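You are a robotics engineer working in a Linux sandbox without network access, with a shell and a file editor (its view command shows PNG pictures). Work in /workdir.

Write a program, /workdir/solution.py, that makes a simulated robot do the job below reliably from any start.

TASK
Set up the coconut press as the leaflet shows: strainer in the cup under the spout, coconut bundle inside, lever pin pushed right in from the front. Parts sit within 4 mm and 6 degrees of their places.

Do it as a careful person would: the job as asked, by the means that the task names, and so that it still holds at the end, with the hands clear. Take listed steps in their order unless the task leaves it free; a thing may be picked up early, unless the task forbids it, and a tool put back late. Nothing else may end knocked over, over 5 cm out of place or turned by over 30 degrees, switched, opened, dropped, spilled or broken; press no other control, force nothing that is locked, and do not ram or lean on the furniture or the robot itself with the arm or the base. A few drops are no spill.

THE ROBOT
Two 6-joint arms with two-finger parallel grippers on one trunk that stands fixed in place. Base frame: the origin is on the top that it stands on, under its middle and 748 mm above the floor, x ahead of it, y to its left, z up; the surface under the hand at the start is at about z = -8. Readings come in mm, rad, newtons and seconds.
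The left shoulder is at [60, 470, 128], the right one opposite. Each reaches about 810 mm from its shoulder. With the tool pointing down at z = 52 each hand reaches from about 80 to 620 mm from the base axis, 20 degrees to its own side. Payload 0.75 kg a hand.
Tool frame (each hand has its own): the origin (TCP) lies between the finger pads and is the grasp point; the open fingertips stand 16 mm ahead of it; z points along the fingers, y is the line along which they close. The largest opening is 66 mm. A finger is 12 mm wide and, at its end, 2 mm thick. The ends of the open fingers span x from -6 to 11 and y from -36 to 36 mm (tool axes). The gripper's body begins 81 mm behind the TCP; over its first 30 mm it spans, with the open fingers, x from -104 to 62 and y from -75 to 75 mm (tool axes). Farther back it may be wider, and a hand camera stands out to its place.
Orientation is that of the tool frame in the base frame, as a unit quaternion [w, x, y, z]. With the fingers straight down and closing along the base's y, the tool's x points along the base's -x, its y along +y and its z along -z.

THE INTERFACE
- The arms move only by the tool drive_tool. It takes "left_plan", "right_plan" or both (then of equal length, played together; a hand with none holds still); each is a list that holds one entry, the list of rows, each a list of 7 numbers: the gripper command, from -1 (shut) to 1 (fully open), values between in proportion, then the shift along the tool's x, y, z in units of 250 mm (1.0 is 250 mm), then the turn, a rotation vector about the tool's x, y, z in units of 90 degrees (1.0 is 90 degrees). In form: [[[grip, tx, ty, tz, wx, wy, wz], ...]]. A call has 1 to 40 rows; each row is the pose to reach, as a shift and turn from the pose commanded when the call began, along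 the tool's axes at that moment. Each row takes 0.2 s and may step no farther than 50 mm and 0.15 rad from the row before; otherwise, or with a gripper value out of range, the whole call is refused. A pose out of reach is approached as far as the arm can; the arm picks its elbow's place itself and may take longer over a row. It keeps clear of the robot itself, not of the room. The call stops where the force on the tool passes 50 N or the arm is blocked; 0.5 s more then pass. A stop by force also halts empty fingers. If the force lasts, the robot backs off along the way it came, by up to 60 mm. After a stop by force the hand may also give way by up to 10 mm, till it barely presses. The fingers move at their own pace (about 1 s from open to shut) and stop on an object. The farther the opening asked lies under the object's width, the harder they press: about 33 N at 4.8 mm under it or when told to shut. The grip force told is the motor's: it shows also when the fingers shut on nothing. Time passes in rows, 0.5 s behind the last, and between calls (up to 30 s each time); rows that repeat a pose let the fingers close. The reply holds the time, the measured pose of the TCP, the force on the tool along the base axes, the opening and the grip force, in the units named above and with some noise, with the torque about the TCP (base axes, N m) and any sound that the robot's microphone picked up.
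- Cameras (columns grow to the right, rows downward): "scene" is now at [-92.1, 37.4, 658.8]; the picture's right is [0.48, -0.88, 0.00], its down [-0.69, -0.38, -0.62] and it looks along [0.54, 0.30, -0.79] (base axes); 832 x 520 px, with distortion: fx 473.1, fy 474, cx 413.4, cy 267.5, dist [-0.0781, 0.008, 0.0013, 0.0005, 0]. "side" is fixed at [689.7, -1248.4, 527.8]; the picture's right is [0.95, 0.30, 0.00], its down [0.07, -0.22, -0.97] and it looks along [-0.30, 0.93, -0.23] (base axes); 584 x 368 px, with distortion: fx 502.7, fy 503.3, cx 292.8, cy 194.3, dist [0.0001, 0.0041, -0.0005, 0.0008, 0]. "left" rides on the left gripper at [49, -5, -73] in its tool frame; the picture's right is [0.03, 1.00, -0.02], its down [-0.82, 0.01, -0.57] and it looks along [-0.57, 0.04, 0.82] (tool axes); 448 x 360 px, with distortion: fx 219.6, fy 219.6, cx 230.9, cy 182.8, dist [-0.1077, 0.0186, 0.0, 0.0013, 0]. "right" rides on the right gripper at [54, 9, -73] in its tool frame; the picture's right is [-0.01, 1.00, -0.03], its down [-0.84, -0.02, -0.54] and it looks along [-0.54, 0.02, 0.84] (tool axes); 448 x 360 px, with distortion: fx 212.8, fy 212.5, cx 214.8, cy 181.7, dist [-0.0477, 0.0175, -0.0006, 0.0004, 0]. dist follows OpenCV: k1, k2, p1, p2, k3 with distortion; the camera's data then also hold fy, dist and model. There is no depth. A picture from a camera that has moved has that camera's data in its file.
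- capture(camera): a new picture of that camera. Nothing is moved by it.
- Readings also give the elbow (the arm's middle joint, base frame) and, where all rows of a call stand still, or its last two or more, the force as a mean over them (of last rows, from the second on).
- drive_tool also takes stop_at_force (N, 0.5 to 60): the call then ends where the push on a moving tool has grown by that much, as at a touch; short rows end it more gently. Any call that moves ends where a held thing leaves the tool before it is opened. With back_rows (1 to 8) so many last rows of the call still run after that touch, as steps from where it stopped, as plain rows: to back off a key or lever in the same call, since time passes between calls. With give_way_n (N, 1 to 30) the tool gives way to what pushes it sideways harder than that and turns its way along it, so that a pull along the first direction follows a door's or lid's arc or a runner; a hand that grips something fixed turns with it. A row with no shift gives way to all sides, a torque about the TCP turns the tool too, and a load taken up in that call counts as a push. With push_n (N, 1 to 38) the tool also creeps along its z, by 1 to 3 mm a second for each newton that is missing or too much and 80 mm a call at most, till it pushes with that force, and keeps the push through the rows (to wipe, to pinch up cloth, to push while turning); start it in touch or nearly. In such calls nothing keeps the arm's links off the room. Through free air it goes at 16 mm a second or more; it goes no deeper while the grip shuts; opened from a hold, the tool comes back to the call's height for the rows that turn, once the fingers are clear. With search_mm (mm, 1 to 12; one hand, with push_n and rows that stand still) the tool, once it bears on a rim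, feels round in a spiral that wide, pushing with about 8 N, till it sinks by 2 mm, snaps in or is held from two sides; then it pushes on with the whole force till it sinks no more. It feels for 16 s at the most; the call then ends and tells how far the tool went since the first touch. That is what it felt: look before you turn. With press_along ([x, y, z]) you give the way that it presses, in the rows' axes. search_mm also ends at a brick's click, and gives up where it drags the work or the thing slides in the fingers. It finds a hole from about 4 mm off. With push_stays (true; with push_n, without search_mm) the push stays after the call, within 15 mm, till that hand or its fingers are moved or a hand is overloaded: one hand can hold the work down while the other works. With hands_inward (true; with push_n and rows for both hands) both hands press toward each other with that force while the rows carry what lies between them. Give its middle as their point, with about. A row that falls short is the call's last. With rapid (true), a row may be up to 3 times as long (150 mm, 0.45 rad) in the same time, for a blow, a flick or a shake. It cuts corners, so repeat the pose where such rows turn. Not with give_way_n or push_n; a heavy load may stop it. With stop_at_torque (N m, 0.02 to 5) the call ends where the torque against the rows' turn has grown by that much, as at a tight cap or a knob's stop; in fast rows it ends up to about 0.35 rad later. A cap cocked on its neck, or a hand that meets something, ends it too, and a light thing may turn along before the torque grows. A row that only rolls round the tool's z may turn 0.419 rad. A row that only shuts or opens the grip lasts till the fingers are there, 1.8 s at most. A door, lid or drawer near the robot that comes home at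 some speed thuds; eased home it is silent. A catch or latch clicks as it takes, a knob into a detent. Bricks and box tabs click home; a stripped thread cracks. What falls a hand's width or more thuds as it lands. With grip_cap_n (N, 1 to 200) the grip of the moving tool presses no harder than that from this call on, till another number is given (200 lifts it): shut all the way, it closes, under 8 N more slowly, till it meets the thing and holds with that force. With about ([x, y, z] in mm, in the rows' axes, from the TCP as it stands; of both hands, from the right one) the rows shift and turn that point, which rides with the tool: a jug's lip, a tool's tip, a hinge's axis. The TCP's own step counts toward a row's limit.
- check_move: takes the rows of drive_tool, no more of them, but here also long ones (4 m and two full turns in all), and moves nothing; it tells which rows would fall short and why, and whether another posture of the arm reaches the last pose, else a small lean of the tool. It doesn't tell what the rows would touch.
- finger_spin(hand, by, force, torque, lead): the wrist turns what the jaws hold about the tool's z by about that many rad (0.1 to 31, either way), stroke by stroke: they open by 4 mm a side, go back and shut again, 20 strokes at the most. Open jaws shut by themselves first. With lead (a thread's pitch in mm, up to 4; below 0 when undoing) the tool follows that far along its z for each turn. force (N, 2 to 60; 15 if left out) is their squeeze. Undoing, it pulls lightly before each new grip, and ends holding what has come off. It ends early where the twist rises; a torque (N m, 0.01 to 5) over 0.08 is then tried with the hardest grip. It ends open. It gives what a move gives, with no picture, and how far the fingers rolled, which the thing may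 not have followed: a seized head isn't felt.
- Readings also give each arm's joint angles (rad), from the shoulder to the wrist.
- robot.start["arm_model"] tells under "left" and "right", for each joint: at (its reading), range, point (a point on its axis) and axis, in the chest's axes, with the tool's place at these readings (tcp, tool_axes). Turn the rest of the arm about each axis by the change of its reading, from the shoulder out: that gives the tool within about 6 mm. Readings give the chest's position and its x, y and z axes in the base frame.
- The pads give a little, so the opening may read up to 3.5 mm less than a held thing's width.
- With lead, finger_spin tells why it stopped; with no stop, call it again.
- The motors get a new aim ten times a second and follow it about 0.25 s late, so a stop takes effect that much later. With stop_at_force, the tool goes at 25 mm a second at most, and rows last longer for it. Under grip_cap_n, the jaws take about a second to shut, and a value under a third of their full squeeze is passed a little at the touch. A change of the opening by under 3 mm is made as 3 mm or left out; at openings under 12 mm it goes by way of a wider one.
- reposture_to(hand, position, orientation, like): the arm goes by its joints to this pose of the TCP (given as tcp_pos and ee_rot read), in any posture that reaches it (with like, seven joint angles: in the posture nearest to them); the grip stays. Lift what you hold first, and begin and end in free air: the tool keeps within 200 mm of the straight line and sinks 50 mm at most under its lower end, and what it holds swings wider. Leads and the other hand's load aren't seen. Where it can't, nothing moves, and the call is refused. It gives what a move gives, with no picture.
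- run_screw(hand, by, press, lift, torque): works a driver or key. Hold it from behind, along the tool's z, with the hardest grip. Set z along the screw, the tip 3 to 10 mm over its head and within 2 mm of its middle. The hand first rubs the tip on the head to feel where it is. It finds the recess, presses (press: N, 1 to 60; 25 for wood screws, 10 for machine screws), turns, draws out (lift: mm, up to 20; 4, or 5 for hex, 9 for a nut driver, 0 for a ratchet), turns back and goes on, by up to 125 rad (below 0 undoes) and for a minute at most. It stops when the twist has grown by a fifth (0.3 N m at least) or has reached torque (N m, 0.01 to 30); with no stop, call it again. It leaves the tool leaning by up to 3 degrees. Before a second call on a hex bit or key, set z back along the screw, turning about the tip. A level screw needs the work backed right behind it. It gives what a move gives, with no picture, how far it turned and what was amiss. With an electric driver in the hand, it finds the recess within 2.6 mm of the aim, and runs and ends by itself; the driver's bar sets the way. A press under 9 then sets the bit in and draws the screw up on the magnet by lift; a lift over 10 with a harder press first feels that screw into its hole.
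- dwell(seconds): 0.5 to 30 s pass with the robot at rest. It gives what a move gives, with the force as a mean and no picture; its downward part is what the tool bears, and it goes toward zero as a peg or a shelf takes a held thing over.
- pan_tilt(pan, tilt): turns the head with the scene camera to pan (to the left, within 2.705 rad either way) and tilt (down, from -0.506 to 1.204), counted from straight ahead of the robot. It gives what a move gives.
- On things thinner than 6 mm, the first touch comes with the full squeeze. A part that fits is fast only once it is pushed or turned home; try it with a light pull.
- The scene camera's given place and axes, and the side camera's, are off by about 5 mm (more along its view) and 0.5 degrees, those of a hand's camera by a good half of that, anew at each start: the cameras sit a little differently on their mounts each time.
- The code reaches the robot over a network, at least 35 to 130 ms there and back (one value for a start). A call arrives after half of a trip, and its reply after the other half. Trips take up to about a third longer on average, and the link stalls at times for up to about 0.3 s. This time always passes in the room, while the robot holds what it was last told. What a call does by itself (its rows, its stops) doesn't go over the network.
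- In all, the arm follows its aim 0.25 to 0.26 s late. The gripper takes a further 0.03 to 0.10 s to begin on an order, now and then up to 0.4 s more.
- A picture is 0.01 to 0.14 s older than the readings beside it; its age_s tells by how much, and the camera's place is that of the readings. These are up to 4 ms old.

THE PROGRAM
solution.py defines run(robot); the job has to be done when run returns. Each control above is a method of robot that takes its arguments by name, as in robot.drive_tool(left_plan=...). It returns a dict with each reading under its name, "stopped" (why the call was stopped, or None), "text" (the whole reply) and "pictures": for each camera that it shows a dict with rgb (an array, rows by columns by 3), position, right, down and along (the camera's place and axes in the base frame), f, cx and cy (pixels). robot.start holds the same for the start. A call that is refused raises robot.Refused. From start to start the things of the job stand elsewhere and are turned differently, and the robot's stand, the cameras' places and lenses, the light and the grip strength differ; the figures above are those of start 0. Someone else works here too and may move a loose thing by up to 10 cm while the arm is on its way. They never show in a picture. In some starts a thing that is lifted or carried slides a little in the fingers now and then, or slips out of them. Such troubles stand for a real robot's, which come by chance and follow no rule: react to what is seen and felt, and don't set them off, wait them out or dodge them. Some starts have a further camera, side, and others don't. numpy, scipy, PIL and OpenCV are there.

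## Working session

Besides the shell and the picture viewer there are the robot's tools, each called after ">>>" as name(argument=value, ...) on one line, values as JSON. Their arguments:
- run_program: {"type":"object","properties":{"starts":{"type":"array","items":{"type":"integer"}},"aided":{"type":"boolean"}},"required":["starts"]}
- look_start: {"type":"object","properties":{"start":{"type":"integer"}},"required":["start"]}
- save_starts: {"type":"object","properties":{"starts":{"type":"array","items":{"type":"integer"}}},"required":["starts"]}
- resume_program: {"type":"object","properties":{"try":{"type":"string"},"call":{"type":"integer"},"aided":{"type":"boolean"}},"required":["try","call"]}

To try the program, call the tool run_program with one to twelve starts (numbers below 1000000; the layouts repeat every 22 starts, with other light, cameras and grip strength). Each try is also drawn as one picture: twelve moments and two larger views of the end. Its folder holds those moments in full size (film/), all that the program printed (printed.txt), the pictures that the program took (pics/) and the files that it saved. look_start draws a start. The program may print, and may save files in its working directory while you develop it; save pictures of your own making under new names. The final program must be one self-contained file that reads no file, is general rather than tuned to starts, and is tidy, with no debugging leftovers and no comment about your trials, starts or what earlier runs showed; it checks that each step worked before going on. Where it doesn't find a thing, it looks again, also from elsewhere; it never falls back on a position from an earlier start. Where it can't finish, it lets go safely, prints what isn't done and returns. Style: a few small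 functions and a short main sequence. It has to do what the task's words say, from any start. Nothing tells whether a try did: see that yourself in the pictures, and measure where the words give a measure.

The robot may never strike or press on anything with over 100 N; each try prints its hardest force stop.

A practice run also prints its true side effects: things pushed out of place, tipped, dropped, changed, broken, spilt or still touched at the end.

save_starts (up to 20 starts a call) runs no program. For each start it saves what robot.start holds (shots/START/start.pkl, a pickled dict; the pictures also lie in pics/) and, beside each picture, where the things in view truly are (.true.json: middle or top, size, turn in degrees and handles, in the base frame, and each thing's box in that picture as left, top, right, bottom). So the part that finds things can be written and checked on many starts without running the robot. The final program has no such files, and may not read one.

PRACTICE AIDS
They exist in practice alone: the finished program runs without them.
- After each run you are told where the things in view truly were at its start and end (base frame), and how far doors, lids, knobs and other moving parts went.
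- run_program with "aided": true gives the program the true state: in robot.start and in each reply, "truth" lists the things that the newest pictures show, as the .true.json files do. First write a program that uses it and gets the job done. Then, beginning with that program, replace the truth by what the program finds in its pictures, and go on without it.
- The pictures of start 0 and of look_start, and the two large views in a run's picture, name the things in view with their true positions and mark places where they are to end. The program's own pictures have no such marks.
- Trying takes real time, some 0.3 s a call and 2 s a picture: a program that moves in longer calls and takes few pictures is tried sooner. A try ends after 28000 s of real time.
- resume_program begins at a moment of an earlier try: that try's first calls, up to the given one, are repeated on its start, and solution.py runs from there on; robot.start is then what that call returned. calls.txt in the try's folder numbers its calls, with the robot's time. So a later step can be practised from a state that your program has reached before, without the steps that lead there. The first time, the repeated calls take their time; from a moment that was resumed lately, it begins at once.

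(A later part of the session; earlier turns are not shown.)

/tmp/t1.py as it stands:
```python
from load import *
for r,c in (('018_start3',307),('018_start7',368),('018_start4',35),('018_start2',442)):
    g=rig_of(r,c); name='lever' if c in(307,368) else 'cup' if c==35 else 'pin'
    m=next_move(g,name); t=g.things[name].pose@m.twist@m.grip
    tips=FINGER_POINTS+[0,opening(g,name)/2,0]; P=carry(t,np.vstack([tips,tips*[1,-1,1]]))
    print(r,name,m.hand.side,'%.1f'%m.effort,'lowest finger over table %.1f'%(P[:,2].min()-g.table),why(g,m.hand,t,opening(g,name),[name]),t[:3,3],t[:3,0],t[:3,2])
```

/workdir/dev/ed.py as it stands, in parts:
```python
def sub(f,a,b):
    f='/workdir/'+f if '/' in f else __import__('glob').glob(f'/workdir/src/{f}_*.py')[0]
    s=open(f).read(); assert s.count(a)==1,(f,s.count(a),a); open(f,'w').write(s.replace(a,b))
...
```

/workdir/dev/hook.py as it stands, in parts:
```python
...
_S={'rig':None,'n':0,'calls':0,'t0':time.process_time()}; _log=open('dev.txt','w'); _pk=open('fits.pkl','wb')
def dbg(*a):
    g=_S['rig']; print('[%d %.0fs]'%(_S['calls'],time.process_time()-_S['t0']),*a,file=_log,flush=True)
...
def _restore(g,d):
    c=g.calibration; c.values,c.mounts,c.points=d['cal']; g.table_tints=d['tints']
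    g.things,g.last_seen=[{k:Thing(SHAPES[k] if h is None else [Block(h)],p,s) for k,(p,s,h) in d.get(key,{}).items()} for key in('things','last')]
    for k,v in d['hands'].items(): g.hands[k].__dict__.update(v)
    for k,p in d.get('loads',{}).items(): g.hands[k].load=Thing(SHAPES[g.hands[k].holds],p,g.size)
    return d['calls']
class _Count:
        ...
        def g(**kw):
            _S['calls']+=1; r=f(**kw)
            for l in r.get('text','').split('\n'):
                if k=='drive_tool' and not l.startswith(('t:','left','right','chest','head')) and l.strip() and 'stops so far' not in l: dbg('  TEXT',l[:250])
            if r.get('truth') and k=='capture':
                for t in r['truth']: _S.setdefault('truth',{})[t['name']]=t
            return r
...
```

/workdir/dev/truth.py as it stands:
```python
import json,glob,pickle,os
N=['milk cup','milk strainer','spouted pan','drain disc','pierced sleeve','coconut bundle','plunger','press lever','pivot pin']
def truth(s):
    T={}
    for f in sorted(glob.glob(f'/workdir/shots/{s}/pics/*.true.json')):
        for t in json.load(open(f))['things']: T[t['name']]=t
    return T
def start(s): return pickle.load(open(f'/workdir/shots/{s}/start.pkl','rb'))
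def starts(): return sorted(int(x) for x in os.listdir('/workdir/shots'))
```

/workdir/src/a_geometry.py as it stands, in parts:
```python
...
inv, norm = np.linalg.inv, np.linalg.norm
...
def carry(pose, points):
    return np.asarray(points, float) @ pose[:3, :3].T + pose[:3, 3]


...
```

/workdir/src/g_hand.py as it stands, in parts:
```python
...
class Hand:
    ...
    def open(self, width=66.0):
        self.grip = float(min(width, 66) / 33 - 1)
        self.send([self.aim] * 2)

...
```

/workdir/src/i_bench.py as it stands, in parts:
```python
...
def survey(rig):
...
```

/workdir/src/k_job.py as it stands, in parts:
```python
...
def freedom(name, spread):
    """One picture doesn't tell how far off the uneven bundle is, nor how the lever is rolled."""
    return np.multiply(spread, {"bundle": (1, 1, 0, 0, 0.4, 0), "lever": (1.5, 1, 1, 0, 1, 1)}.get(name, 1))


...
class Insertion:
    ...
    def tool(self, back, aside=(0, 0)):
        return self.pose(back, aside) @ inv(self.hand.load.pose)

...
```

```bash
cd /workdir && cat dev/hook.py dev/load.py dev/sm.py dev/vf.py dev/ed.py dev/build.sh dev/t1.py dev/t3.py
```

```text
# ======== development hook (not part of the final program)
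import pickle,time,traceback,sys
np.set_printoptions(precision=1,suppress=True,linewidth=200)
_S={'rig':None,'n':0,'calls':0,'t0':time.process_time()}; _log=open('dev.txt','w'); _pk=open('fits.pkl','wb')
def dbg(*a):
    g=_S['rig']; print('[%d %.0fs]'%(_S['calls'],time.process_time()-_S['t0']),*a,file=_log,flush=True)
def _name(t): return next((k for k,v in SHAPES.items() if v is t.solids),'tips' if isinstance(t.solids[0],Block) else 'whole')
def _flat(t): return [(_name(x),t.pose@x.pose,x.size) for x in t.solids] if _name(t)=='whole' else [(_name(t),t.pose,t.size)]
def _wrap(obj,key,after=None,before=None):
    old=obj[key] if isinstance(obj,dict) else getattr(obj,key)
    def new(*a,**k):
        if before: before(*a,**k)
        r=old(*a,**k)
        if after: after(r,*a,**k)
        return r
    obj.__setitem__(key,new) if isinstance(obj,dict) else setattr(obj,key,new)
def _fit(r,thing,views,spread,others=(),pivot=None):
    if _name(thing)=='tips': return
    pv=thing.pose if pivot is None else pivot
    if len(views)<7:
        _S['n']+=1; pickle.dump((_S['n'],_flat(thing),_flat(r[0]),r[1],spread,pv,[x for o in others if isinstance(o,Thing) and _name(o) in SHAPES for x in _flat(o)],[(v.camera,v.picture,v.pose,[(h.side,h.frames(j+h.offsets),w) for h,j,w in v.arms]) for v in views]),_pk); _pk.flush()
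        dbg('  fit#%d'%_S['n'],_name(thing),'%.2f'%r[1],step_between(pv,r[0].pose@inv(thing.pose)@pv))
_wrap(globals(),'track',_fit); _wrap(globals(),'fit',lambda r,*a:len(a)==6 and _fit(r,*a[:5]))
_wrap(View,'__init__',lambda r,v,c,p,j:setattr(v,'picture',dict(p)))
_wrap(Rig,'__init__',lambda r,g,robot:_S.update(rig=g))
_wrap(Calibration,'solve',lambda r,c,t:dbg('calibration %.2f px, table %.1f'%(r,c.table),len(c.points)))
def _pv(v): return (v.camera,v.picture,v.pose,[(h.side,h.frames(j+h.offsets),w) for h,j,w in v.arms])
_wrap(globals(),'confirm',lambda r,g,n,*a:dbg('find',n,*((r.thing.place,'yaw %.0f tilt %.0f sup %.2f like %.2f'%(heading(r.thing.pose[:,0]),tilt_of(r.thing.pose),r.support,r.likeness)) if r else ('none',))))
_wrap(Rig,'sweep',lambda r,g,V,area=AREA:pickle.dump((_S.get('name'),_S.get('last'),area,[_pv(v) for v in V],_state(g)),open('sweep_%d.pkl'%_S['calls'],'wb')))
_wrap(globals(),'search',None,lambda g,n:_S.update(name=n,last=g.last_seen[n].pose if n in g.last_seen else None))
_wrap(globals(),'survey',lambda r,g:dbg('size %.3f'%g.size,[h.tip_error[:3,3] for h in g.hands.values()]))
_wrap(globals(),'advance',None,lambda g,n:_save(g,n))
_wrap(globals(),'take',None,lambda g,n,m:dbg('TAKE',n,m.hand.side,'effort %.1f'%m.effort,'seat' if m.goal.on_press else m.goal.pose[:2,3],'tilt %.0f'%(180-tilt_of(t:=g.things[n].pose@m.twist@m.grip)),m.hand.joints_at(t).round()))
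_wrap(globals(),'put',lambda r,g,h,goal:goal.on_press and dbg(n:=_S['put'],'off',step_between(seat_of(g,n),min((g.things[n].pose@(turn(z=a) if n in ROUND else turn(x=a if n=='pin' else a//180*180) if n in('pin','lever') else np.eye(4)) for a in range(360)),key=lambda p:abs(p-seat_of(g,n))[:3,:3].sum()))),lambda g,h,goal:_S.update(put=h.holds))
_wrap(Hand,'shut',lambda r,h,f:dbg('  shut',h.width,h.rig.reading[h.side+'_gripper_force']))
_wrap(Hand,'nudge',lambda r,h,t:_S.setdefault('e',[]).append('%.0f,%.0f,%.0f'%tuple(10*(h.tool-t)[:3,3])))
_wrap(Hand,'settle',lambda r,h,t,*a,**k:dbg('  settle',len(_S.pop('e',[])),(h.tool-t)[:3,3]))
_wrap(Hand,'creep',lambda r,h,t,*a,**k:dbg('  creep %.1f'%r,*_S.pop('e',[]),'F',np.array(h.rig.reading[h.side+'_wrist_force']).round()))
_wrap(Insertion,'ease_in',lambda r,i,a:r or dbg('NOTE peck',i.name))
_wrap(globals(),'let_go',None,lambda g,h:h.holds=='bundle' and dbg('bundle tool x',(inv(g.things['press'].pose)@h.tool)[:3,0]))
_wrap(globals(),'search',lambda r,g,n:'truth' in _S and dbg('truth',{k:v for k,v in _S['truth'].get(_N[n],{}).items() if k in('centre','yaw','tilt')}))
_wrap(Setback,'__init__',lambda r,e,*a:dbg('SETBACK',*a))
def _state(g):
    c=g.calibration; pk=lambda T:{k:(t.pose,t.size,None if k in SHAPES else t.solids[0].hull) for k,t in T.items()}
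    return dict(cal=(c.values,c.mounts,c.points),tints=g.table_tints,things=pk(g.things),last=pk(g.last_seen),loads={k:h.load.pose for k,h in g.hands.items() if h.load},
        hands={k:{a:getattr(h,a) for a in('aim','bias','extra_play','grip','tip_error','holds')} for k,h in g.hands.items()},calls=_S['calls'])
def _save(g,tag): pickle.dump(_state(g),open('state_%d.pkl'%_S['calls'],'wb'))
def _restore(g,d):
    c=g.calibration; c.values,c.mounts,c.points=d['cal']; g.table_tints=d['tints']
    g.things,g.last_seen=[{k:Thing(SHAPES[k] if h is None else [Block(h)],p,s) for k,(p,s,h) in d.get(key,{}).items()} for key in('things','last')]
    for k,v in d['hands'].items(): g.hands[k].__dict__.update(v)
    for k,p in d.get('loads',{}).items(): g.hands[k].load=Thing(SHAPES[g.hands[k].holds],p,g.size)
    return d['calls']
class _Count:
    def __init__(s,r): s._r=r
    def __getattr__(s,k):
        f=getattr(s._r,k)
        if k in('start','Refused'): return f
        def g(**kw):
            _S['calls']+=1; r=f(**kw)
            for l in r.get('text','').split('\n'):
                if k=='drive_tool' and not l.startswith(('t:','left','right','chest','head')) and l.strip() and 'stops so far' not in l: dbg('  TEXT',l[:250])
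            if r.get('truth') and k=='capture':
                for t in r['truth']: _S.setdefault('truth',{})[t['name']]=t
            return r
        return g
_N=dict(zip(PARTS,['milk cup','milk strainer','spouted pan','drain disc','pierced sleeve','coconut bundle','plunger','press lever','pivot pin']))
def _verdict(g):
    T=_S['truth']; s=max(T['press lever']['size'])/286; P=g.things['press']
    nom=dict(cup=(-98.3,0,46),strainer=(-98.3,0,70),pan=(-21,0,103),disc=(0,0,102),sleeve=(0,0,133.5),bundle=(0,0,128),plunger=(0,0,175.2),lever=(-22.2,0,218),pin=(100.3,-8,218))
    off={k:carry(inv(P.pose),T[_N[k]]['centre'])-np.multiply(v,s) for k,v in nom.items() if _N[k] in T}
    ok=[k for k in off if norm(off[k])<9]; ref=np.mean([off[k] for k in ('cup','pan','pin','sleeve') if k in ok] or [[0,0,0]],0)
    yaw={k:(T[_N[k]]['yaw']-heading(P.pose[:,0])+180)%360-180 for k in ('pan','lever','pin') if k in off}
    dbg('TRUE',*['%s(%.1f,%.1f,%.1f%s%s)'%(k[:4],*(v-ref),' y%.0f'%yaw[k] if k in yaw else '',' t%.0f'%T[_N[k]]['tilt'] if T[_N[k]].get('tilt') and k!='pin' else '') for k,v in off.items()])
    bad=[k for k in nom if k not in off or norm(off[k]-ref)>4 or abs(yaw.get(k,0))>6 or (k!='pin' and T[_N[k]].get('tilt',0)>6)]
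    dbg('NOTE','BAD '+' '.join(bad) if bad else 'OK','worst %.1f %s'%max((norm(v-ref),k) for k,v in off.items()))
_run=run
def run(robot):
    try: _run(_Count(robot))
    except Exception: dbg('CRASH',' | '.join(l.strip() for l in traceback.format_exc().split('\n') if l.strip() and not set(l.strip())<=set('~^') and 'old(' not in l and 'File' not in l)[-400:])
    g=_S['rig']; dbg('END'); _save(g,'end')
    if 'truth' in _S and 'press' in g.things: g.gaze(g.things['press'].place); _verdict(g)
import os; os.environ["OPENBLAS_NUM_THREADS"]="1"
import glob,pickle,sys,time,os
sys.path.insert(0,'/workdir/dev')
for _f in sorted(glob.glob('/workdir/src/*.py')): exec(compile(open(_f).read(),_f,'exec'))
np.set_printoptions(precision=2,suppress=True,linewidth=170)
def sheet(t,f='/tmp/a.png',n=4):
    t=list(t)
    while len(t)%n: t.append(t[0]*0)
    cv2.imwrite(f,np.vstack([np.hstack(t[i:i+n]) for i in range(0,len(t),n)]))
from truth import N,truth
PARTS9=['cup','strainer','pan','disc','sleeve','bundle','plunger','lever','pin']
def true_thing(k,t,size):
    c=np.array(t['centre'],float); th=Thing(SHAPES[k],turn(z=t['yaw']+(90 if k=='pin' else 0)),size); h=Thing(SHAPES[k],size=size).hull
    return th.at(shift(*(c-carry(th.pose,(h.min(0)+h.max(0))/2)))@th.pose)
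def true_things(s):
    T=truth(s); size=max(T['press lever']['size'])/286
    return {k:true_thing(k,T[n],size) for k,n in zip(PARTS9,N) if n in T}
def overlay(v,things,centre=None,w=None,size=300,others=(),gamma=.75,pitch=2.5,robot=True,draw=True):
    X=np.vstack([t.edges(v.eye,pitch)[0] for t in things]); uv,ok=v.project(X); allu=uv[ok]
    uv=uv[v.sees(X,others) if robot else ok]
    if len(allu)==0 and centre is None: return np.zeros((size,size,3),np.uint8)
    c=(allu.min(0)+allu.max(0))/2 if centre is None else v.project(np.array(centre,float))[0]; w=w or np.ptp(allu,axis=0).max()+20; k=size/w*(1 if v.camera in('scene','side') else 1)
    im=cv2.warpAffine(v.rgb[:,:,::-1],np.array([[k,0,size/2-k*c[0]],[0,k,size/2-k*c[1]]]),(size,size),flags=cv2.INTER_CUBIC)
    im=(255*(im/255.)**gamma).astype(np.uint8)
    if draw:
        for u in (uv-c)*k+size/2: cv2.circle(im,tuple((u*16).astype(int)),12,(255,0,255),-1,cv2.LINE_AA,4)
    return im
def rundir(r): return sorted(glob.glob(f'/workdir/runs/*{r}*' if '_' not in r else f'/workdir/runs/*{r}'))[-1]
def fits(r):
    f=open(rundir(r)+'/fits.pkl','rb'); out={}
    while True:
        try: n,before,after,sup,spread,pv,others,views=pickle.load(f)
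        except EOFError: return out
        mk=lambda L:[Thing(SHAPES[k],p,s) for k,p,s in L]
        V=[]
        for cam,pic,pose,arms in views:
            v=View(cam,pic,None); v.pose=pose; v.tools={s:fr[2] for s,fr,w in arms}; v.widths={s:w for s,fr,w in arms}
            for s,fr,w in arms: v.robot_solids+=fingers(fr[2],w)+([] if s==cam else arm_solids(fr))
            V.append(v)
        one=lambda L:mk(L)[0] if len(L)==1 else Thing(mk(L))
        out[n]=dict(names=[k for k,_,_ in before],before=one(before),after=one(after),sup=sup,spread=spread,pivot=pv,others=mk(others),views=V)
_h=open('/workdir/dev/hook.py').read(); exec(_h[_h.index('def _restore'):_h.index('class _Count')])
def rig_from(D):
    class R: start=pickle.load(open('/workdir/shots/0/start.pkl','rb'))
    g=Rig(R); _restore(g,D); return g
def rig_of(r,call=None):
    d=rundir(r); fs=sorted(glob.glob(d+'/state_*.pkl'),key=lambda f:int(f.split('_')[-1][:-4])); return rig_from(pickle.load(open(fs[-1] if call is None else fs[0] if call==0 else f'{d}/state_{call}.pkl','rb')))
def unview(cam,pic,pose,arms):
    v=View(cam,pic,None); v.pose=pose
    for s,fr,w in arms: v.robot_solids+=fingers(fr[2],w)+([] if s==cam else arm_solids(fr))
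    return v
def sweep_of(r,call):
    name,last,area,V,D=pickle.load(open(f'{rundir(r)}/sweep_{call}.pkl','rb')); return name,last,area,[unview(*v) for v in V],rig_from(D)
def set_joints(h,j):
    t=np.radians((j-h.offsets)*JOINT_SIGNS[h.side]); h.rig.reading[h.side+'_joint angles']=np.insert(t,2,0)
def why(g,h,tool,width,skip=()):
    j=h.joints_at(tool); return j.round(),{k:round(float(clearance(h,j,width,[t])),1) for k,t in [*g.things.items(),*enumerate(FIXTURES)] if k not in skip and clearance(h,j,width,[t])<8}
STARTS=(0,1,2,3,4,27,6,7,8,9,10,11,12)
def survey_of(s):
    L=pickle.load(open(glob.glob(f'/workdir/runs/00[67]_start{s}/log.pkl')[0],'rb')); cal=Calibration(); V=[]
    cal.values,cal.points=pickle.load(open('/workdir/dev/g3.pkl','rb'))[s]
    for cam,p,j,w,tag in L['views']:
        if tag: continue
        v=View(cam,p,j.get(cam)); V.append(v); v.pose=cal.correct(v)
        for k in j:
            fr=shift(*cal.errors(k)[2])@links(k,j[k]+cal.errors(k)[1]); v.robot_solids+=fingers(fr[2],w[k])+([] if k==cam else arm_solids(fr))
    return cal,V
# sm.py RUN [-v] : short summary of dev.txt of all starts of a run
import sys,glob,re
for d in sorted(glob.glob(f'/workdir/runs/{sys.argv[1]}*'),key=lambda d:int(d.split('start')[-1])):
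    try: L=open(d+'/dev.txt').read().split('\n')
    except FileNotFoundError: continue
    o=[]
    for l in L:
        m=re.match(r'\[(\d+) (\d+)s\] *(.*)',l)
        if not m or 'stops so far' in l: continue
        c,t,x=m.groups(); w=x.split()
        if w[0]=='TAKE': o.append('%s/%s@%s'%(w[1][:4],w[2][0],c))
        elif w[0] in('SETBACK','CRASH','NOTE') or w[0]=='TEXT' and 'stopped in' not in x: o.append('<<%s %s>>'%(c,x.replace('SETBACK ','').replace('; the commanded pose is now the measured one','').replace('(the readings are from after the stop)','').replace('the ','')))
        elif w[0]=='find' and w[2]=='none': o.append('no-'+w[1])
        elif w[0]=='size': o.append('s'+w[1])
        elif len(w)>1 and w[1]=='off':
            v=[float(k) for k in re.findall(r'-?\d+\.\d*',x)]
            if max(map(abs,v[:3]))>2.2 or max(map(abs,v[3:6]))>3: o.append('off'+str(v).replace(' ',''))
        elif w[0]=='END': o.append('END@%s %ss'%(c,t))
    print(d.split('/')[-1],*o)
# vf.py RUN n1 n2 ... : show fits (append r for raw, b for before, f for full picture)
from load import *
F=fits(sys.argv[1]); T=[]; size=int(os.environ.get('S',380))
for a in sys.argv[2:]:
    f=F[int(a.rstrip('rbf'))]
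    for v in f['views']:
        im=overlay(v,[f['before' if 'b' in a else 'after']],others=f['others'],size=size,draw='r' not in a,**(dict(centre=carry(v.pose,[0,0,100]),w=v.rgb.shape[1]) if 'f' in a else {}))
        cv2.putText(im,'%s %s %.2f'%(a,f['names'][-1],f['sup']),(3,14),0,.5,(0,255,255),1); T.append(im)
sheet(T,n=min(len(T),int(os.environ.get('N',3))))
def sub(f,a,b):
    f='/workdir/'+f if '/' in f else __import__('glob').glob(f'/workdir/src/{f}_*.py')[0]
    s=open(f).read(); assert s.count(a)==1,(f,s.count(a),a); open(f,'w').write(s.replace(a,b))
def between(f,a,b,new):
    f='/workdir/'+f if '/' in f else __import__('glob').glob(f'/workdir/src/{f}_*.py')[0]
    s=open(f).read(); i=s.index(a); j=s.index(b,i+1) if b else len(s); open(f,'w').write(s[:i]+new+s[j:])
#!/bin/bash
# build.sh [state.pkl] : solution.py with the dev hook; with a state file, for resume_program
cd /workdir; cat src/*.py dev/hook.py > solution.py
[ -n "$1" ] && printf '\ndef survey(g): _S["calls"]=_restore(g,pickle.load(open("%s","rb")))\n' "$(realpath $1)" >> solution.py
python -m py_compile solution.py
from load import *
r,c,name=sys.argv[1:4]
g=rig_of(r,int(c))
if len(sys.argv)>4: g.things[name]=g.last_seen.get(name) or g.things[name]
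t0=time.time(); m=next_move(g,name); t=g.things[name].pose@m.twist@m.grip
P=carry(t,finger_points(opening(g,name)))
print(r,name,m.hand.side,'%.1f %.0fs'%(m.effort,time.time()-t0),m.goal.on_press or m.goal.pose[:2,3],'low %.1f'%(P[:,2].min()-g.table),why(g,m.hand,t,opening(g,name),[name]),carry(m.grip,PAD),turn_of(m.twist),t[:3,2])
from load import *
import resource
rss=lambda:resource.getrusage(0).ru_maxrss//1024
print('base',rss()); name,last,area,V,g=sweep_of('023_start118',36); print('loaded',rss()); t0=time.time()
sw=g.sweep(V); find_standing(g,'press',sw,(0.93,0.97,1.01,1.05)); print(rss(),len(sw.laid),time.time()-t0)
g.things['leaflet']=find_leaflet(g); sw.relief.add(g.things['leaflet'])
for n in PARTS: find_standing(g,n,sw,[g.size])
find_standing(g,'bottle',sw,[1.0]); print(rss(),len(sw.laid),time.time()-t0,{k:t.place.round().tolist() for k,t in g.things.items()})
```

```bash
cd /workdir/dev && python sm.py 023 && grep -h -E "TRUE|bundle tool x" ../runs/023_*/dev.txt | cut -c1-330
```

```text
023_start114 s0.988 cup/l@35 stra/l@69 pan/l@109 disc/l@152 slee/l@196 bund/l@234 off[3.6,-2.0,-0.0,-0.0,-2.5,-0.0] plun/l@282 leve/l@337 leve/l@372 pin/r@423 END@483 96s <<485 NOTE BAD bundle worst 4.9 bundle>>
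023_start115 s0.998 cup/l@35 stra/l@71 pan/l@107 disc/l@142 slee/r@172 slee/l@211 bund/l@250 off[-3.3,-1.6,-0.0,-0.0,-0.1,-0.0] plun/l@291 leve/l@330 pin/r@374 END@433 89s <<435 NOTE OK worst 2.9 bundle>>
023_start116 s0.924 cup/l@35 stra/l@74 pan/l@114 disc/l@151 slee/l@190 bund/l@239 off[-2.5,-1.1,0.0,0.0,-0.5,-0.0] plun/l@284 leve/l@329 pin/r@381 <<417 NOTE peck pin>> <<429 NOTE peck pin>> <<445 NOTE peck pin>> off[-2.8,0.3,1.7,-0.0,-1.8,-0.4] END@483 96s <<485 NOTE BAD bundle worst 4.4 bundle>>
023_start117 s0.959 cup/l@35 <<39 cup is not where it should be>> cup/l@56 stra/l@99 stra/l@137 pan/l@177 <<192 left arm was stopped: stopped in row 7 (left hand): held thing left tool>> <<198 pan is not in fingers>> pan/l@215 disc/l@257 slee/l@294 bund/l@338 off[1.0,-3.6,-0.1,0.0,-1.2,-0.0] plun/r@385 plun/l@434 leve/l@477 leve/l@533 pin/r@584 END@651 107s <<653 NOTE BAD bundle worst 4.2 bundle>>
023_start118
023_start119 no-bottle s0.986 cup/l@35 stra/l@76 pan/l@110 disc/l@146 slee/r@183 slee/l@227 bund/l@264 off[2.0,-2.6,0.0,-0.0,-0.7,0.0] plun/l@309 leve/l@354 <<383 NOTE peck lever>> <<400 NOTE peck lever>> pin/r@431 <<474 NOTE peck pin>> <<497 NOTE peck pin>> <<516 NOTE peck pin>> END@562 94s <<564 NOTE OK worst 2.9 bundle>>
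023_start120 s1.053 cup/l@35 stra/l@79 pan/l@115 disc/l@154 slee/r@200 slee/l@252 bund/l@295 off[-1.5,-2.6,-0.0,0.0,-0.9,-0.0] plun/l@345 leve/l@388 pin/r@433 END@491 100s <<493 NOTE OK worst 3.4 bundle>>
023_start121 s0.926 cup/l@35 stra/l@68 pan/l@101 disc/l@139 slee/l@180 bund/l@223 off[-0.5,1.2,-0.0,-0.0,-3.9,0.0] plun/l@269 leve/l@307 pin/r@360 END@421 87s <<423 NOTE OK worst 2.5 bundle>>
023_start122 no-bottle s0.956 cup/l@35 stra/l@75 pan/l@107 disc/l@138 slee/l@175 bund/l@215 plun/l@250 leve/l@296 off[4.7,-1.0,-0.3,0.1,-0.3,0.2] leve/l@342 pin/r@381 END@433 89s <<435 NOTE BAD bundle worst 4.5 bundle>>
[275 74s] bundle tool x [-1.   0.3  0.1]
[485 96s] TRUE cup(-0.3,-0.6,0.3) stra(-0.4,0.4,-0.4) pan(-0.5,0.4,0.1 y-1) disc(0.8,-0.1,0.1) slee(1.8,-1.1,-0.0) bund(3.8,-3.0,0.4) plun(2.8,-1.0,0.9) leve(-1.3,-1.7,-0.3 y1) pin(-0.9,1.3,-0.3 y0)
[284 74s] bundle tool x [-0.7 -0.7  0.1]
[435 89s] TRUE cup(-0.6,0.4,-0.4) stra(-0.5,1.4,-0.4) pan(0.7,0.7,0.6 y-0) disc(0.9,1.1,0.6) slee(0.7,-0.9,0.1) bund(-2.4,-1.5,0.6) plun(0.6,-1.9,0.4) leve(-0.2,-0.0,-0.4 y-0) pin(-0.8,-0.2,-0.4 y1)
[277 73s] bundle tool x [-0.7 -0.7 -0.3]
[485 96s] TRUE cup(1.4,0.9,0.1) stra(2.3,1.9,-0.2) pan(0.1,-0.3,0.3 y-0) disc(-0.3,0.2,0.2) slee(-1.2,-0.8,-0.0) bund(-4.2,-1.1,0.1) plun(-2.2,-0.9,0.4) leve(-0.8,-0.5,-1.3 y1) pin(-0.3,0.3,-0.3 y-1)
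[378 83s] bundle tool x [-0.7 -0.7  0. ]
[653 107s] TRUE cup(0.9,-0.3,0.3) stra(-0.1,-0.4,0.3) pan(0.2,0.7,-0.3 y1) disc(0.3,-0.1,-0.3) slee(-0.6,-1.2,0.5) bund(-0.3,-4.2,-0.3) plun(-0.6,-1.2,0.5) leve(0.4,0.6,-0.5 y0) pin(-0.5,0.8,-0.5 y0)
[302 75s] bundle tool x [-0.7 -0.7 -0.2]
[564 94s] TRUE cup(0.6,0.6,0.3) stra(1.5,1.7,-0.4) pan(-0.4,-0.3,0.1 y2) disc(-0.1,0.1,0.1) slee(-1.0,-1.0,-0.0) bund(0.1,-2.9,0.4) plun(-1.0,-1.0,0.9) leve(-0.3,0.6,-0.3 y1) pin(0.8,0.7,-0.3 y6)
[334 85s] bundle tool x [-0.9  0.2  0.3]
[493 100s] TRUE cup(-0.3,-0.8,-0.2) stra(-1.2,-1.9,-0.5) pan(1.2,-0.2,-0.4 y1) disc(0.1,0.2,-0.3) slee(-0.9,0.2,0.4) bund(-2.8,-2.0,0.2) plun(0.1,0.2,0.4) leve(-0.4,-1.4,0.2 y1) pin(-0.0,0.9,0.2 y-0)
[262 70s] bundle tool x [-0.9 -0.5 -0.2]
[423 87s] TRUE cup(-1.7,-0.2,0.1) stra(-0.7,-0.2,-0.2) pan(0.9,-0.4,0.3 y0) disc(1.4,-1.1,0.2) slee(1.6,0.9,-0.0) bund(-1.3,2.2,0.1) plun(1.6,0.9,0.4) leve(-1.0,-0.2,-0.3 y0) pin(-0.7,-0.3,-0.3 y0)
[243 69s] bundle tool x [-0.7 -0.7  0.1]
[435 89s] TRUE cup(0.6,2.2,-0.2) stra(-0.4,2.1,-0.1) pan(0.1,-0.3,0.4 y-0) disc(0.2,-1.1,0.3) slee(-0.8,-2.2,0.3) bund(-3.8,-2.4,0.5) plun(-0.7,-3.2,0.5) leve(-0.8,0.5,-0.4 y-0) pin(-0.0,0.3,-0.4 y-0)
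```

```bash
cd /workdir && awk '/TAKE bundle/,/TAKE plunger/' runs/023_start116/dev.txt | cut -c1-200; cat runs/023_start118/printed.txt | tail -5; tail -3 runs/023_start118/calls.txt | cut -c1-200; ls runs/023_start118
```

```text
[239 66s] TAKE bundle left effort 11.7 seat tilt 24 [-70.  50.  51.  12.  58. -29.]
[243 67s]   fit#67 bundle 0.47 [ 1.4 -1.6  0.  -0.   0.  -0. ]
[249 67s]   settle 4 [0.2 0.2 1. ]
[250 67s]   fit#68 bundle 0.42 [-0.3  0.2 -0.  -0.   0.   0. ]
[255 67s]   creep -0.7 14,-7,32 -8,3,-8 -15,12,-16 6,9,-2 9,-5,-4 F [-5. 14. -0.]
[256 67s]   shut 45.8 4.1
[258 67s]   fit#69 bundle 0.29 [-0.  -0.3 -0.  -0.  -4.  -0. ]
[261 71s]   fit#70 bundle 0.38 [ 1.1  0.6 -0.   0.  -2.6  0. ]
[261 72s]   fit#71 whole 0.49 [ 0.5 -0.1 -0.3  0.   0.  -0.2]
[261 72s]   fit#72 whole 0.63 [ 0.   0.1  0.5 -0.  -0.   0. ]
[262 72s]   settle 1 [ 0.5 -0.2  1.4]
[263 72s]   fit#73 bundle 0.34 [ 0.   0.7 -0.  -0.  -0.3 -0. ]
[263 72s]   fit#74 whole 0.48 [-0.4  0.4 -0.4 -0.   0.  -0. ]
[263 72s]   fit#75 whole 0.58 [-0.1  0.1  0.6 -0.   0.   0. ]
[271 72s]   settle 8 [-0.2 -0.8  0.6]
[276 72s]   creep 0.2 8,-16,-5 -1,5,-17 5,-1,2 0,4,-11 11,12,2 F [ 1. -0.  3.]
[277 73s]   fit#76 bundle 0.34 [-0.8  0.2 -0.   0.   2.5  0. ]
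[277 73s] bundle tool x [-0.7 -0.7 -0.3]
[281 73s]   creep 0.2 -2,0,-3 -2,-2,-11 -6,13,-6 F [ 1. -1. -5.]
[284 73s]   fit#77 whole 0.50 [ 0.   0.2 -1.3 -0.   0.   0.2]
[284 73s]   fit#78 sleeve 0.59 [-1.1 -1.1 -0.  -0.  -0.   0. ]
[284 73s]   fit#79 bundle 0.45 [-3.6 -2.2  0.   0.  -0.5 -0. ]
[284 73s] bundle off [-2.5 -1.1  0.   0.  -0.5 -0. ]
[284 76s] TAKE plunger left effort 30.9 seat tilt 24 [-36.  53.  43. -24.  88. -80.]
34 66.3 s capture
35 67.8 s pan_tilt
36 67.9 s capture
calls.txt
dev.txt
film
film.png
fits.pkl
pics
printed.txt
solution.py
sweep_36.pkl
```

```bash
cd /workdir/dev && N=3 S=420 python vf.py 023_start116 73f 76f 79f 73r 76r 79r
```

```text
(no output)
```

View /tmp/a.png

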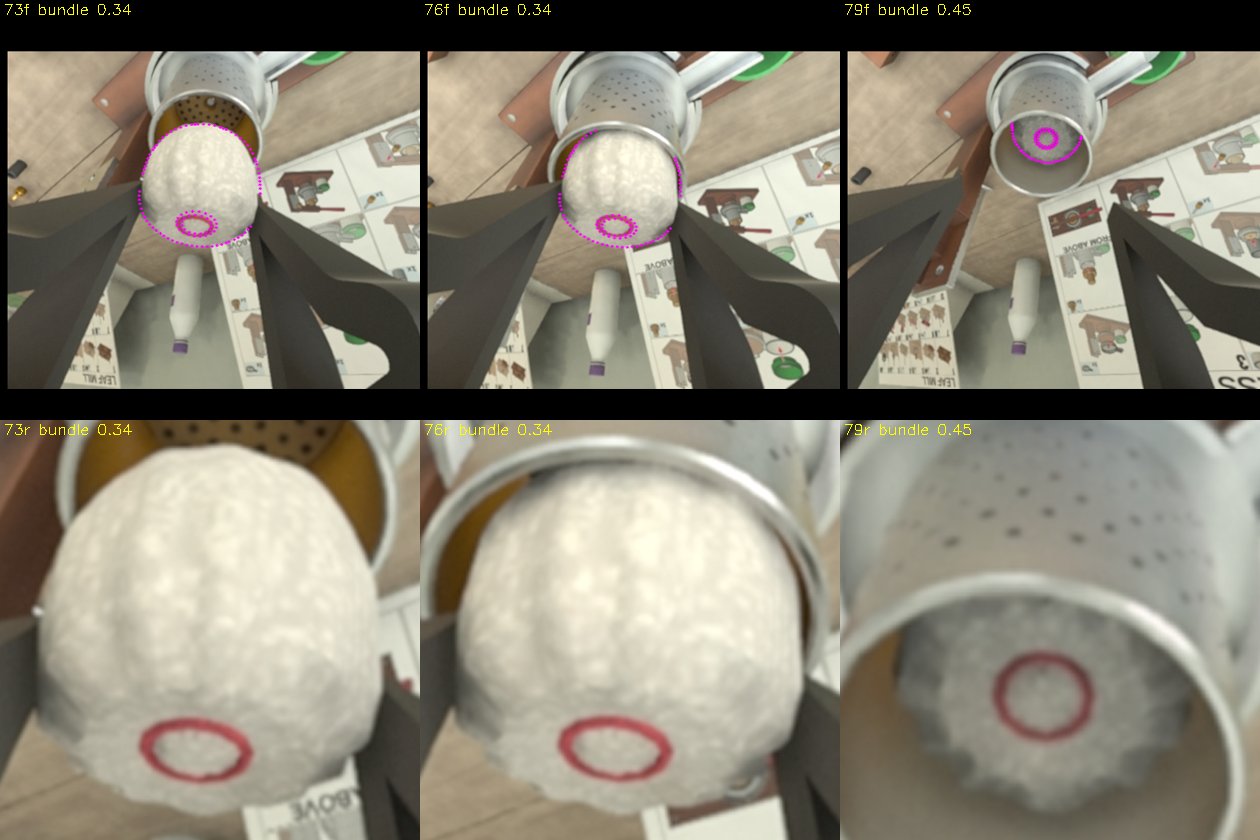

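```bash
cd /workdir/dev && cat > t4.py <<'E'
from load import *
for d in sorted(glob.glob(f'/workdir/runs/{sys.argv[1]}*')):
    fs=sorted(glob.glob(d+'/state_*.pkl'),key=lambda f:int(f.split('_')[-1][:-4])); out=[]; last=None
    for f in fs:
        T=pickle.load(open(f,'rb'))['things']; P=inv(T['press'][0])
        s=' '.join('%s(%.1f,%.1f)'%(k[:2],*(P@T[k][0])[:2,3]) for k in('pan','disc','sleeve','bundle','plunger') if k in T and norm((P@T[k][0])[:2,3])<9)
        if s!=last and 'sl' in s: out.append(s)
        last=s
    print(d[-3:],*out[:3],sep=' | ')
E
python t4.py 023; for s in 114 115 117 119 120 121 122; do awk '/TAKE bundle/,/TAKE plunger/' ../runs/023_start$s/dev.txt | grep -E "TAKE b|bundle 0|shut" | sed -E 's/^\[[^]]*\] *//; s/ +/ /g; s/fit#//; s/bundle//' | tr '\n' ';'; echo; done
```

```text
114 | pa(1.1,0.2) di(1.5,0.5) sl(2.4,-0.3) | pa(1.1,0.2) di(1.5,0.5) sl(2.4,-0.7) bu(6.0,-2.7) | pa(1.1,0.2) di(1.5,0.5) sl(2.2,-0.9) bu(6.0,-2.7) pl(3.2,-0.9)
115 | pa(0.3,0.4) di(0.6,0.7) sl(0.9,0.1) | pa(0.3,0.4) di(0.6,0.7) sl(0.3,-0.5) bu(-3.1,-2.1) | pa(0.3,0.4) di(0.6,0.7) sl(-0.1,-0.7) bu(-3.1,-2.1) pl(0.6,-1.1)
116 | pa(-0.3,-0.2) di(-0.6,0.1) sl(-0.8,0.6) | pa(-0.3,-0.2) di(-0.6,0.1) sl(-1.9,-0.5) bu(-4.5,-1.6) | pa(-0.3,-0.2) di(-0.6,0.1) sl(-1.8,-0.3) bu(-4.5,-1.6) pl(-2.1,-0.9)
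117 | pa(-0.3,0.2) di(-0.6,0.8) sl(0.0,1.5) | pa(-0.3,0.2) di(-0.6,0.8) sl(-1.0,-1.5) bu(0.0,-5.1) | pa(-0.3,0.2) di(-0.6,0.8) sl(-1.1,-1.6) bu(0.0,-5.1) pl(-0.4,-1.9)
118
119 | pa(-0.3,-0.1) di(-0.2,0.8) sl(0.2,1.3) | pa(-0.3,-0.1) di(-0.2,0.8) sl(-1.6,-0.8) bu(0.5,-3.4) | pa(-0.3,-0.1) di(-0.2,0.8) sl(-1.6,-1.0) bu(0.5,-3.4) pl(-1.5,-0.8)
120 | pa(0.4,-0.2) di(1.1,-0.4) sl(1.6,0.1) | pa(0.4,-0.2) di(1.1,-0.4) sl(-0.9,0.6) bu(-2.4,-2.0) | pa(0.4,-0.2) di(1.1,-0.4) sl(-0.9,0.4) bu(-2.4,-2.0) pl(-0.3,0.9)
121 | pa(1.0,-0.4) di(1.4,-0.1) sl(2.4,0.6) | pa(1.0,-0.4) di(1.4,-0.1) sl(1.8,0.8) bu(1.3,2.1) | pa(1.0,-0.4) di(1.4,-0.1) sl(2.0,1.1) bu(1.3,2.1) pl(1.8,1.3)
122 | pa(-0.0,-0.1) di(0.1,-0.1) sl(0.6,-1.0) | pa(-0.0,-0.1) di(0.1,-0.1) sl(-1.5,-2.7) bu(-3.8,-3.9) | pa(-0.0,-0.1) di(0.1,-0.1) sl(-1.0,-2.6) bu(-3.8,-3.9) pl(0.6,-1.9)
TAKE  left effort 7.6 seat tilt 12 [-71. 50. 49. 12. 78. 106.];67  0.50 [-2.3 1.3 0. 0. -0. 0. ];68  0.44 [ 0.2 0.4 -0. -0. -0. 0. ];shut 46.7 4.8;69  0.23 [ 0.6 -0. 0. 0. -1.1 -0. ];70  0.37 [ 1.6 -0.3 -0. 0. 1.3 0. ];73  0.33 [ 0.9 0.1 -0. 0. 3.6 0. ];76  0.38 [ 2.9 -0. -0.1 -0. 9.3 0. ];79  0.49 [ 3.6 -2.4 -0. -0. -2.5 -0. ];
TAKE  left effort 3.9 seat tilt 0 [-69. 34. 77. -0. 70. 65.];74  0.49 [-0.1 -0.2 -0. 0. -0. 0. ];75  0.48 [0.2 0.2 0. 0. 0. 0. ];shut 47.5 5.3;76  0.35 [ 1. -0.1 0. 0. -3.6 -0. ];77  0.43 [ 0. 0. -0. -0. 0. -0.];80  0.46 [ 0. 0. 0. -0. 0. -0.];83  0.44 [ 0.6 0.2 -0. 0. 2.2 0. ];86  0.58 [-4. -2.1 -0. -0. -0.1 -0. ];
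TAKE  left effort 4.9 seat tilt 0 [-79. 51. 47. 0. 82. 56.];80  0.45 [-2.4 -0.8 0. 0. -0. 0. ];81  0.43 [ 1. 0.3 0. -0. 0. -0. ];shut 45.5 5.3;82  0.47 [-4.2 0.3 -0. -0. -2. -0. ];83  0.49 [ 0. 0.1 -0. -0. 0.2 -0. ];86  0.50 [ 0. -0. 0. -0. -0. -0.];89  0.47 [-0. -0. -0. -0. -0. 0.];92  0.51 [-0. -6.6 -0.1 0. -1.2 -0. ];
TAKE  left effort 5.5 seat tilt 12 [-69. 41. 66. -1. 62. 7.];74  0.46 [ 1. -1.2 0. 0. 0. -0. ];75  0.38 [-0. 0.2 -0. -0. 0. 0. ];shut 50.2 2.7;76  0.43 [-0.1 0.4 -0. 0. -3.5 0. ];77  0.26 [ 1.8 -1.1 -0. -0. 0.1 0. ];80  0.27 [ 0. -0. -0. 0. 0.1 0. ];83  0.28 [ 1.7 0.1 -0. -0. -0.2 0. ];86  0.50 [ 0.3 -4.7 0. -0. -0.7 0. ];
TAKE  left effort 7.3 seat tilt 12 [-70. 41. 65. 13. 73. 91.];74  0.50 [-1. -2.2 -0. -0. -0. -0. ];75  0.40 [ 0.7 0.2 0. 0. -0. -0. ];shut 49.9 5.4;76  0.29 [-2.4 0.3 -0. 0. -3.2 0. ];77  0.37 [ 0.1 -0.1 0. -0. 0.5 0. ];80  0.37 [ 0.1 0. 0. 0. 0.2 -0. ];83  0.41 [-0.8 0.1 0. -0. -3. 0. ];86  0.51 [-4. -2.1 -0. 0. -0.9 -0. ];
TAKE  left effort 6.7 seat tilt 12 [-73. 45. 60. 12. 75. -91.];67  0.48 [0.1 0.5 0. 0. 0. 0. ];68  0.41 [-0.1 -0.1 0. 0. 0. -0. ];shut 44.2 5.5;69  0.27 [ 0.9 -1.2 0. 0. -0.9 -0. ];70  0.25 [-0.2 0.2 0. 0. -0.7 0. ];73  0.26 [ 0.3 -0.3 0. -0. 0.4 0. ];76  0.28 [ 1.1 0.5 -0. -0. -1.7 0. ];79  0.48 [-1.1 1.4 -0. -0. -3.9 0. ];
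TAKE  left effort 4.2 seat tilt 0 [-73. 44. 59. -0. 77. -73.];67  0.49 [-0.2 -2. 0. 0. -0. 0. ];68  0.42 [-1.1 0.5 -0. -0. 0. -0. ];shut 46.5 4.9;69  0.24 [-2.4 -0.3 -0. -0. -1.8 -0. ];70  0.31 [ 1.3 0.6 -0. 0. -2.9 0. ];73  0.33 [-0.1 0.1 -0. -0. -0.3 -0. ];76  0.33 [-0.1 0.1 0. 0. -0.3 -0. ];79  0.52 [-4.3 -2.9 0. -0. -1. 0. ];
```

```bash
cd /workdir && sed -n 374,386p runs/023_start117/calls.txt | cut -c1-150; cat > solution.py <<'E'
import numpy as np, cv2
def run(robot):
    ims=[]
    def show(tag):
        r=robot.capture(camera='left'); ims.append(np.asarray(r['pictures']['left']['rgb'])[:260,90:370,::-1])
        T={t['name']:t for t in r['truth']}
        print(tag,[(T[k]['centre'],T[k].get('tilt'),T[k]['yaw']) for k in('coconut bundle','pierced sleeve') if k in T])
        return T
    T=show('held %.1f'%robot.start.get('left_gripper_width',0)); print(T['coconut bundle'])
    for w in (48.6,51.7,54.8,58):
        r=robot.drive_tool(left_plan=[[[w/33-1,0,0,0,0,0,0]]*2]); show('w %.1f f %.1f'%(r['left_gripper_width'],r['left_gripper_force']))
    cv2.imwrite('/tmp/a.png',np.hstack(ims))
E
```

```text
374 595.9 s drive_tool
375 597.1 s drive_tool
376 598.2 s drive_tool
377 599.2 s drive_tool
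378 599.3 s capture
379 600.9 s drive_tool
380 602.1 s drive_tool
381 603.3 s drive_tool
382 604.3 s drive_tool
383 605.4 s drive_tool
384 606.6 s drive_tool
385 606.8 s capture
386 614.2 s drive_tool
```

>>> resume_program(try="023_start117", call=378, aided=true)

```text
start 117: the program ran to its end; ended at 604 s after 9 calls; force stops 0; side effects: press basket is still touched; picture: runs/024_start117/film.png
truly, at the start (base frame, mm): milk cup middle [252.0, 308.0, 14.0], turned -103.0 degrees; milk strainer middle [170.0, 367.0, 2.0], turned -140.0 degrees; spouted pan middle [376.0, 394.0, 1.0], turned -96.0 degrees; drain disc middle [382.0, 275.0, -4.0], turned -44.0 degrees; pierced sleeve middle [515.0, 457.0, 27.0], turned -30.0 degrees; coconut bundle middle [172.0, -86.0, 10.0], turned -98.0 degrees; plunger middle [346.0, -113.0, 17.0], turned 101.0 degrees; press lever middle [275.0, 115.0, 4.0], turned -93.0 degrees; pivot pin middle [455.0, -145.0, 0.0], turned -72.0 degrees; powder drawer middle [253.0, -409.0, 14.0], turned -112.0 degrees; copper hopper middle [432.0, -425.0, 20.0], turned -55.0 degrees; clamp plate middle [416.0, -566.0, 7.0], turned -96.0 degrees; plate rest middle [416.0, -566.0, -3.0], turned -96.0 degrees; wing nut middle [283.0, -304.0, 1.0], turned -136.0 degrees; wing nut middle [359.0, -281.0, 1.0], turned -89.0 degrees; picture leaflet middle [570.0, -614.0, 120.0], turned -96.0 degrees
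truly, at the end (base frame, mm): milk cup middle [374.0, 187.0, 35.0], turned 161.0 degrees; milk strainer middle [374.0, 188.0, 58.0], turned -173.0 degrees; spouted pan middle [367.0, 114.0, 89.0], turned -95.0 degrees; drain disc middle [364.0, 94.0, 88.0], turned -20.0 degrees; pierced sleeve middle [364.0, 95.0, 119.0], turned -30.0 degrees; coconut bundle middle [361.0, 95.0, 113.0], turned -22.0 degrees; plunger middle [346.0, -113.0, 17.0], turned 101.0 degrees; press lever middle [275.0, 115.0, 4.0], turned -93.0 degrees; pivot pin middle [455.0, -145.0, 0.0], turned -72.0 degrees; picture leaflet middle [614.0, 139.0, 120.0], turned -98.0 degrees; powder drawer middle [253.0, -409.0, 14.0], turned -112.0 degrees; copper hopper middle [432.0, -425.0, 20.0], turned -55.0 degrees; clamp plate middle [416.0, -566.0, 7.0], turned -96.0 degrees; plate rest middle [416.0, -566.0, -3.0], turned -96.0 degrees; wing nut middle [283.0, -304.0, 1.0], turned -136.0 degrees; spacer middle [164.0, -285.0, 6.0], turned -115.0 degrees
held 45.5 [([367.0, 95.0, 159.0], 3, -17.0), ([367.0, 93.0, 119.0], 0, -31.0)]
{'name': 'coconut bundle', 'centre': [367.0, 95.0, 159.0], 'size': [51.0, 51.0, 38.0], 'yaw': -17.0, 'tilt': 3, 'foot_top_z': [139.0, 180.0]}
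w 48.5 f 0.1 [([360.0, 95.0, 113.0], 0, -21.0), ([363.0, 95.0, 119.0], 0, -30.0)]
w 51.5 f 0.0 [([360.0, 95.0, 113.0], 0, -21.0), ([363.0, 95.0, 119.0], 0, -30.0)]
w 54.5 f 0.6 [([360.0, 95.0, 113.0], 0, -21.0), ([363.0, 95.0, 119.0], 0, -30.0)]
w 57.4 f 0.1 [([361.0, 95.0, 113.0], 0, -22.0), ([364.0, 95.0, 119.0], 1, -30.0)]
```

View /tmp/a.png

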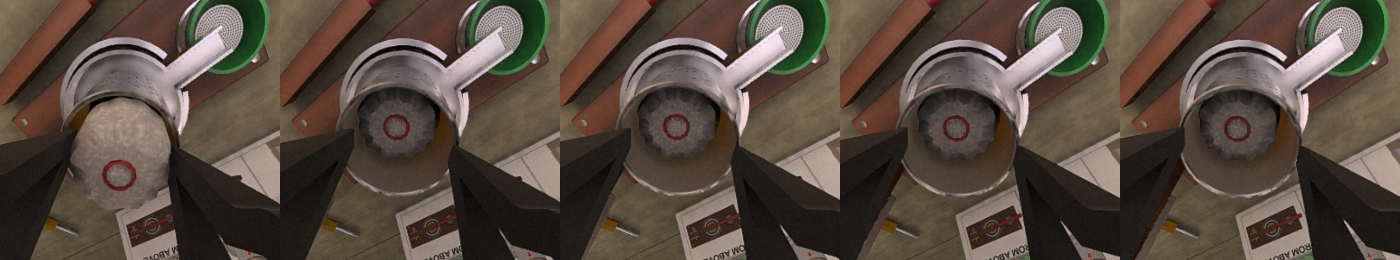

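```bash
cd /workdir/dev && python - <<'E'
from ed import *
sub('k','"bundle": (1, 1, 0, 0, 0.4, 0)','"bundle": (1, 1, 0, 0, 0, 0)')
sub('dev/hook.py',"lambda g,h:h.holds=='bundle' and dbg('bundle tool x',(inv(g.things['press'].pose)@h.tool)[:3,0]))","lambda g,h:h.holds=='bundle' and dbg('bundle tool x',h.tool[:3,0]))\n_wrap(globals(),'check_load',lambda r,g,h:h.holds=='bundle' and _tb(g,h.held))\n_wrap(globals(),'check_part',lambda r,g,n,*a:n=='bundle' and _tb(g,g.things[n]))\ndef _tb(g,b):\n    if 'truth' in _S: T=_S['truth']; dbg('  TB',T['coconut bundle']['centre'],'tilt',T['coconut bundle'].get('tilt'),'sleeve',T['pierced sleeve']['centre'],'mine',carry(b.frame,[0,0,20]),carry(g.things['sleeve'].frame,[0,0,37.5]))")
E
cat > build.sh <<'E'
#!/bin/bash
# [STOP=part] build.sh [state.pkl] : solution.py with the dev hook; with a state file, for resume_program
cd /workdir; cat src/*.py dev/hook.py > solution.py
[ -n "$1" ] && printf '\ndef survey(g): _S["calls"]=_restore(g,pickle.load(open("%s","rb")))\n' "$(realpath $1)" >> solution.py
[ -n "$STOP" ] && printf '\n_wrap(globals(),"advance",None,lambda g,n:n=="%s" and 1/0)\n' $STOP >> solution.py
[ -n "$EXTRA" ] && cat $EXTRA >> solution.py
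python -m py_compile solution.py
E
STOP=plunger ./build.sh runs/023_start117/state_338.pkl
```

```text
(no output)
```

>>> resume_program(try="023_start117", call=338, aided=true)

```text
start 117: the program ran to its end; ended at 610 s after 52 calls; force stops 0; side effects: none; picture: runs/025_start117/film.png
truly, at the start (base frame, mm): milk cup middle [252.0, 308.0, 14.0], turned -103.0 degrees; milk strainer middle [170.0, 367.0, 2.0], turned -140.0 degrees; spouted pan middle [376.0, 394.0, 1.0], turned -96.0 degrees; drain disc middle [382.0, 275.0, -4.0], turned -44.0 degrees; pierced sleeve middle [515.0, 457.0, 27.0], turned -30.0 degrees; coconut bundle middle [172.0, -86.0, 10.0], turned -98.0 degrees; plunger middle [346.0, -113.0, 17.0], turned 101.0 degrees; press lever middle [275.0, 115.0, 4.0], turned -93.0 degrees; pivot pin middle [455.0, -145.0, 0.0], turned -72.0 degrees; powder drawer middle [253.0, -409.0, 14.0], turned -112.0 degrees; copper hopper middle [432.0, -425.0, 20.0], turned -55.0 degrees; clamp plate middle [416.0, -566.0, 7.0], turned -96.0 degrees; plate rest middle [416.0, -566.0, -3.0], turned -96.0 degrees; wing nut middle [283.0, -304.0, 1.0], turned -136.0 degrees; wing nut middle [359.0, -281.0, 1.0], turned -89.0 degrees; picture leaflet middle [570.0, -614.0, 120.0], turned -96.0 degrees
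truly, at the end (base frame, mm): milk cup middle [374.0, 187.0, 35.0], turned 161.0 degrees; milk strainer middle [374.0, 188.0, 58.0], turned -173.0 degrees; spouted pan middle [367.0, 114.0, 89.0], turned -95.0 degrees; drain disc middle [366.0, 94.0, 88.0], turned -20.0 degrees; pierced sleeve middle [366.0, 93.0, 119.0], turned -31.0 degrees; coconut bundle middle [363.0, 92.0, 113.0], turned -15.0 degrees; plunger middle [346.0, -113.0, 17.0], turned 101.0 degrees; press lever middle [275.0, 115.0, 4.0], turned -93.0 degrees; pivot pin middle [455.0, -145.0, 0.0], turned -72.0 degrees; picture leaflet middle [614.0, 139.0, 120.0], turned -98.0 degrees; powder drawer middle [253.0, -409.0, 14.0], turned -112.0 degrees; copper hopper middle [432.0, -425.0, 20.0], turned -55.0 degrees; clamp plate middle [416.0, -566.0, 7.0], turned -96.0 degrees; plate rest middle [416.0, -566.0, -3.0], turned -96.0 degrees; wing nut middle [283.0, -304.0, 1.0], turned -136.0 degrees; spacer middle [164.0, -285.0, 6.0], turned -115.0 degrees
```

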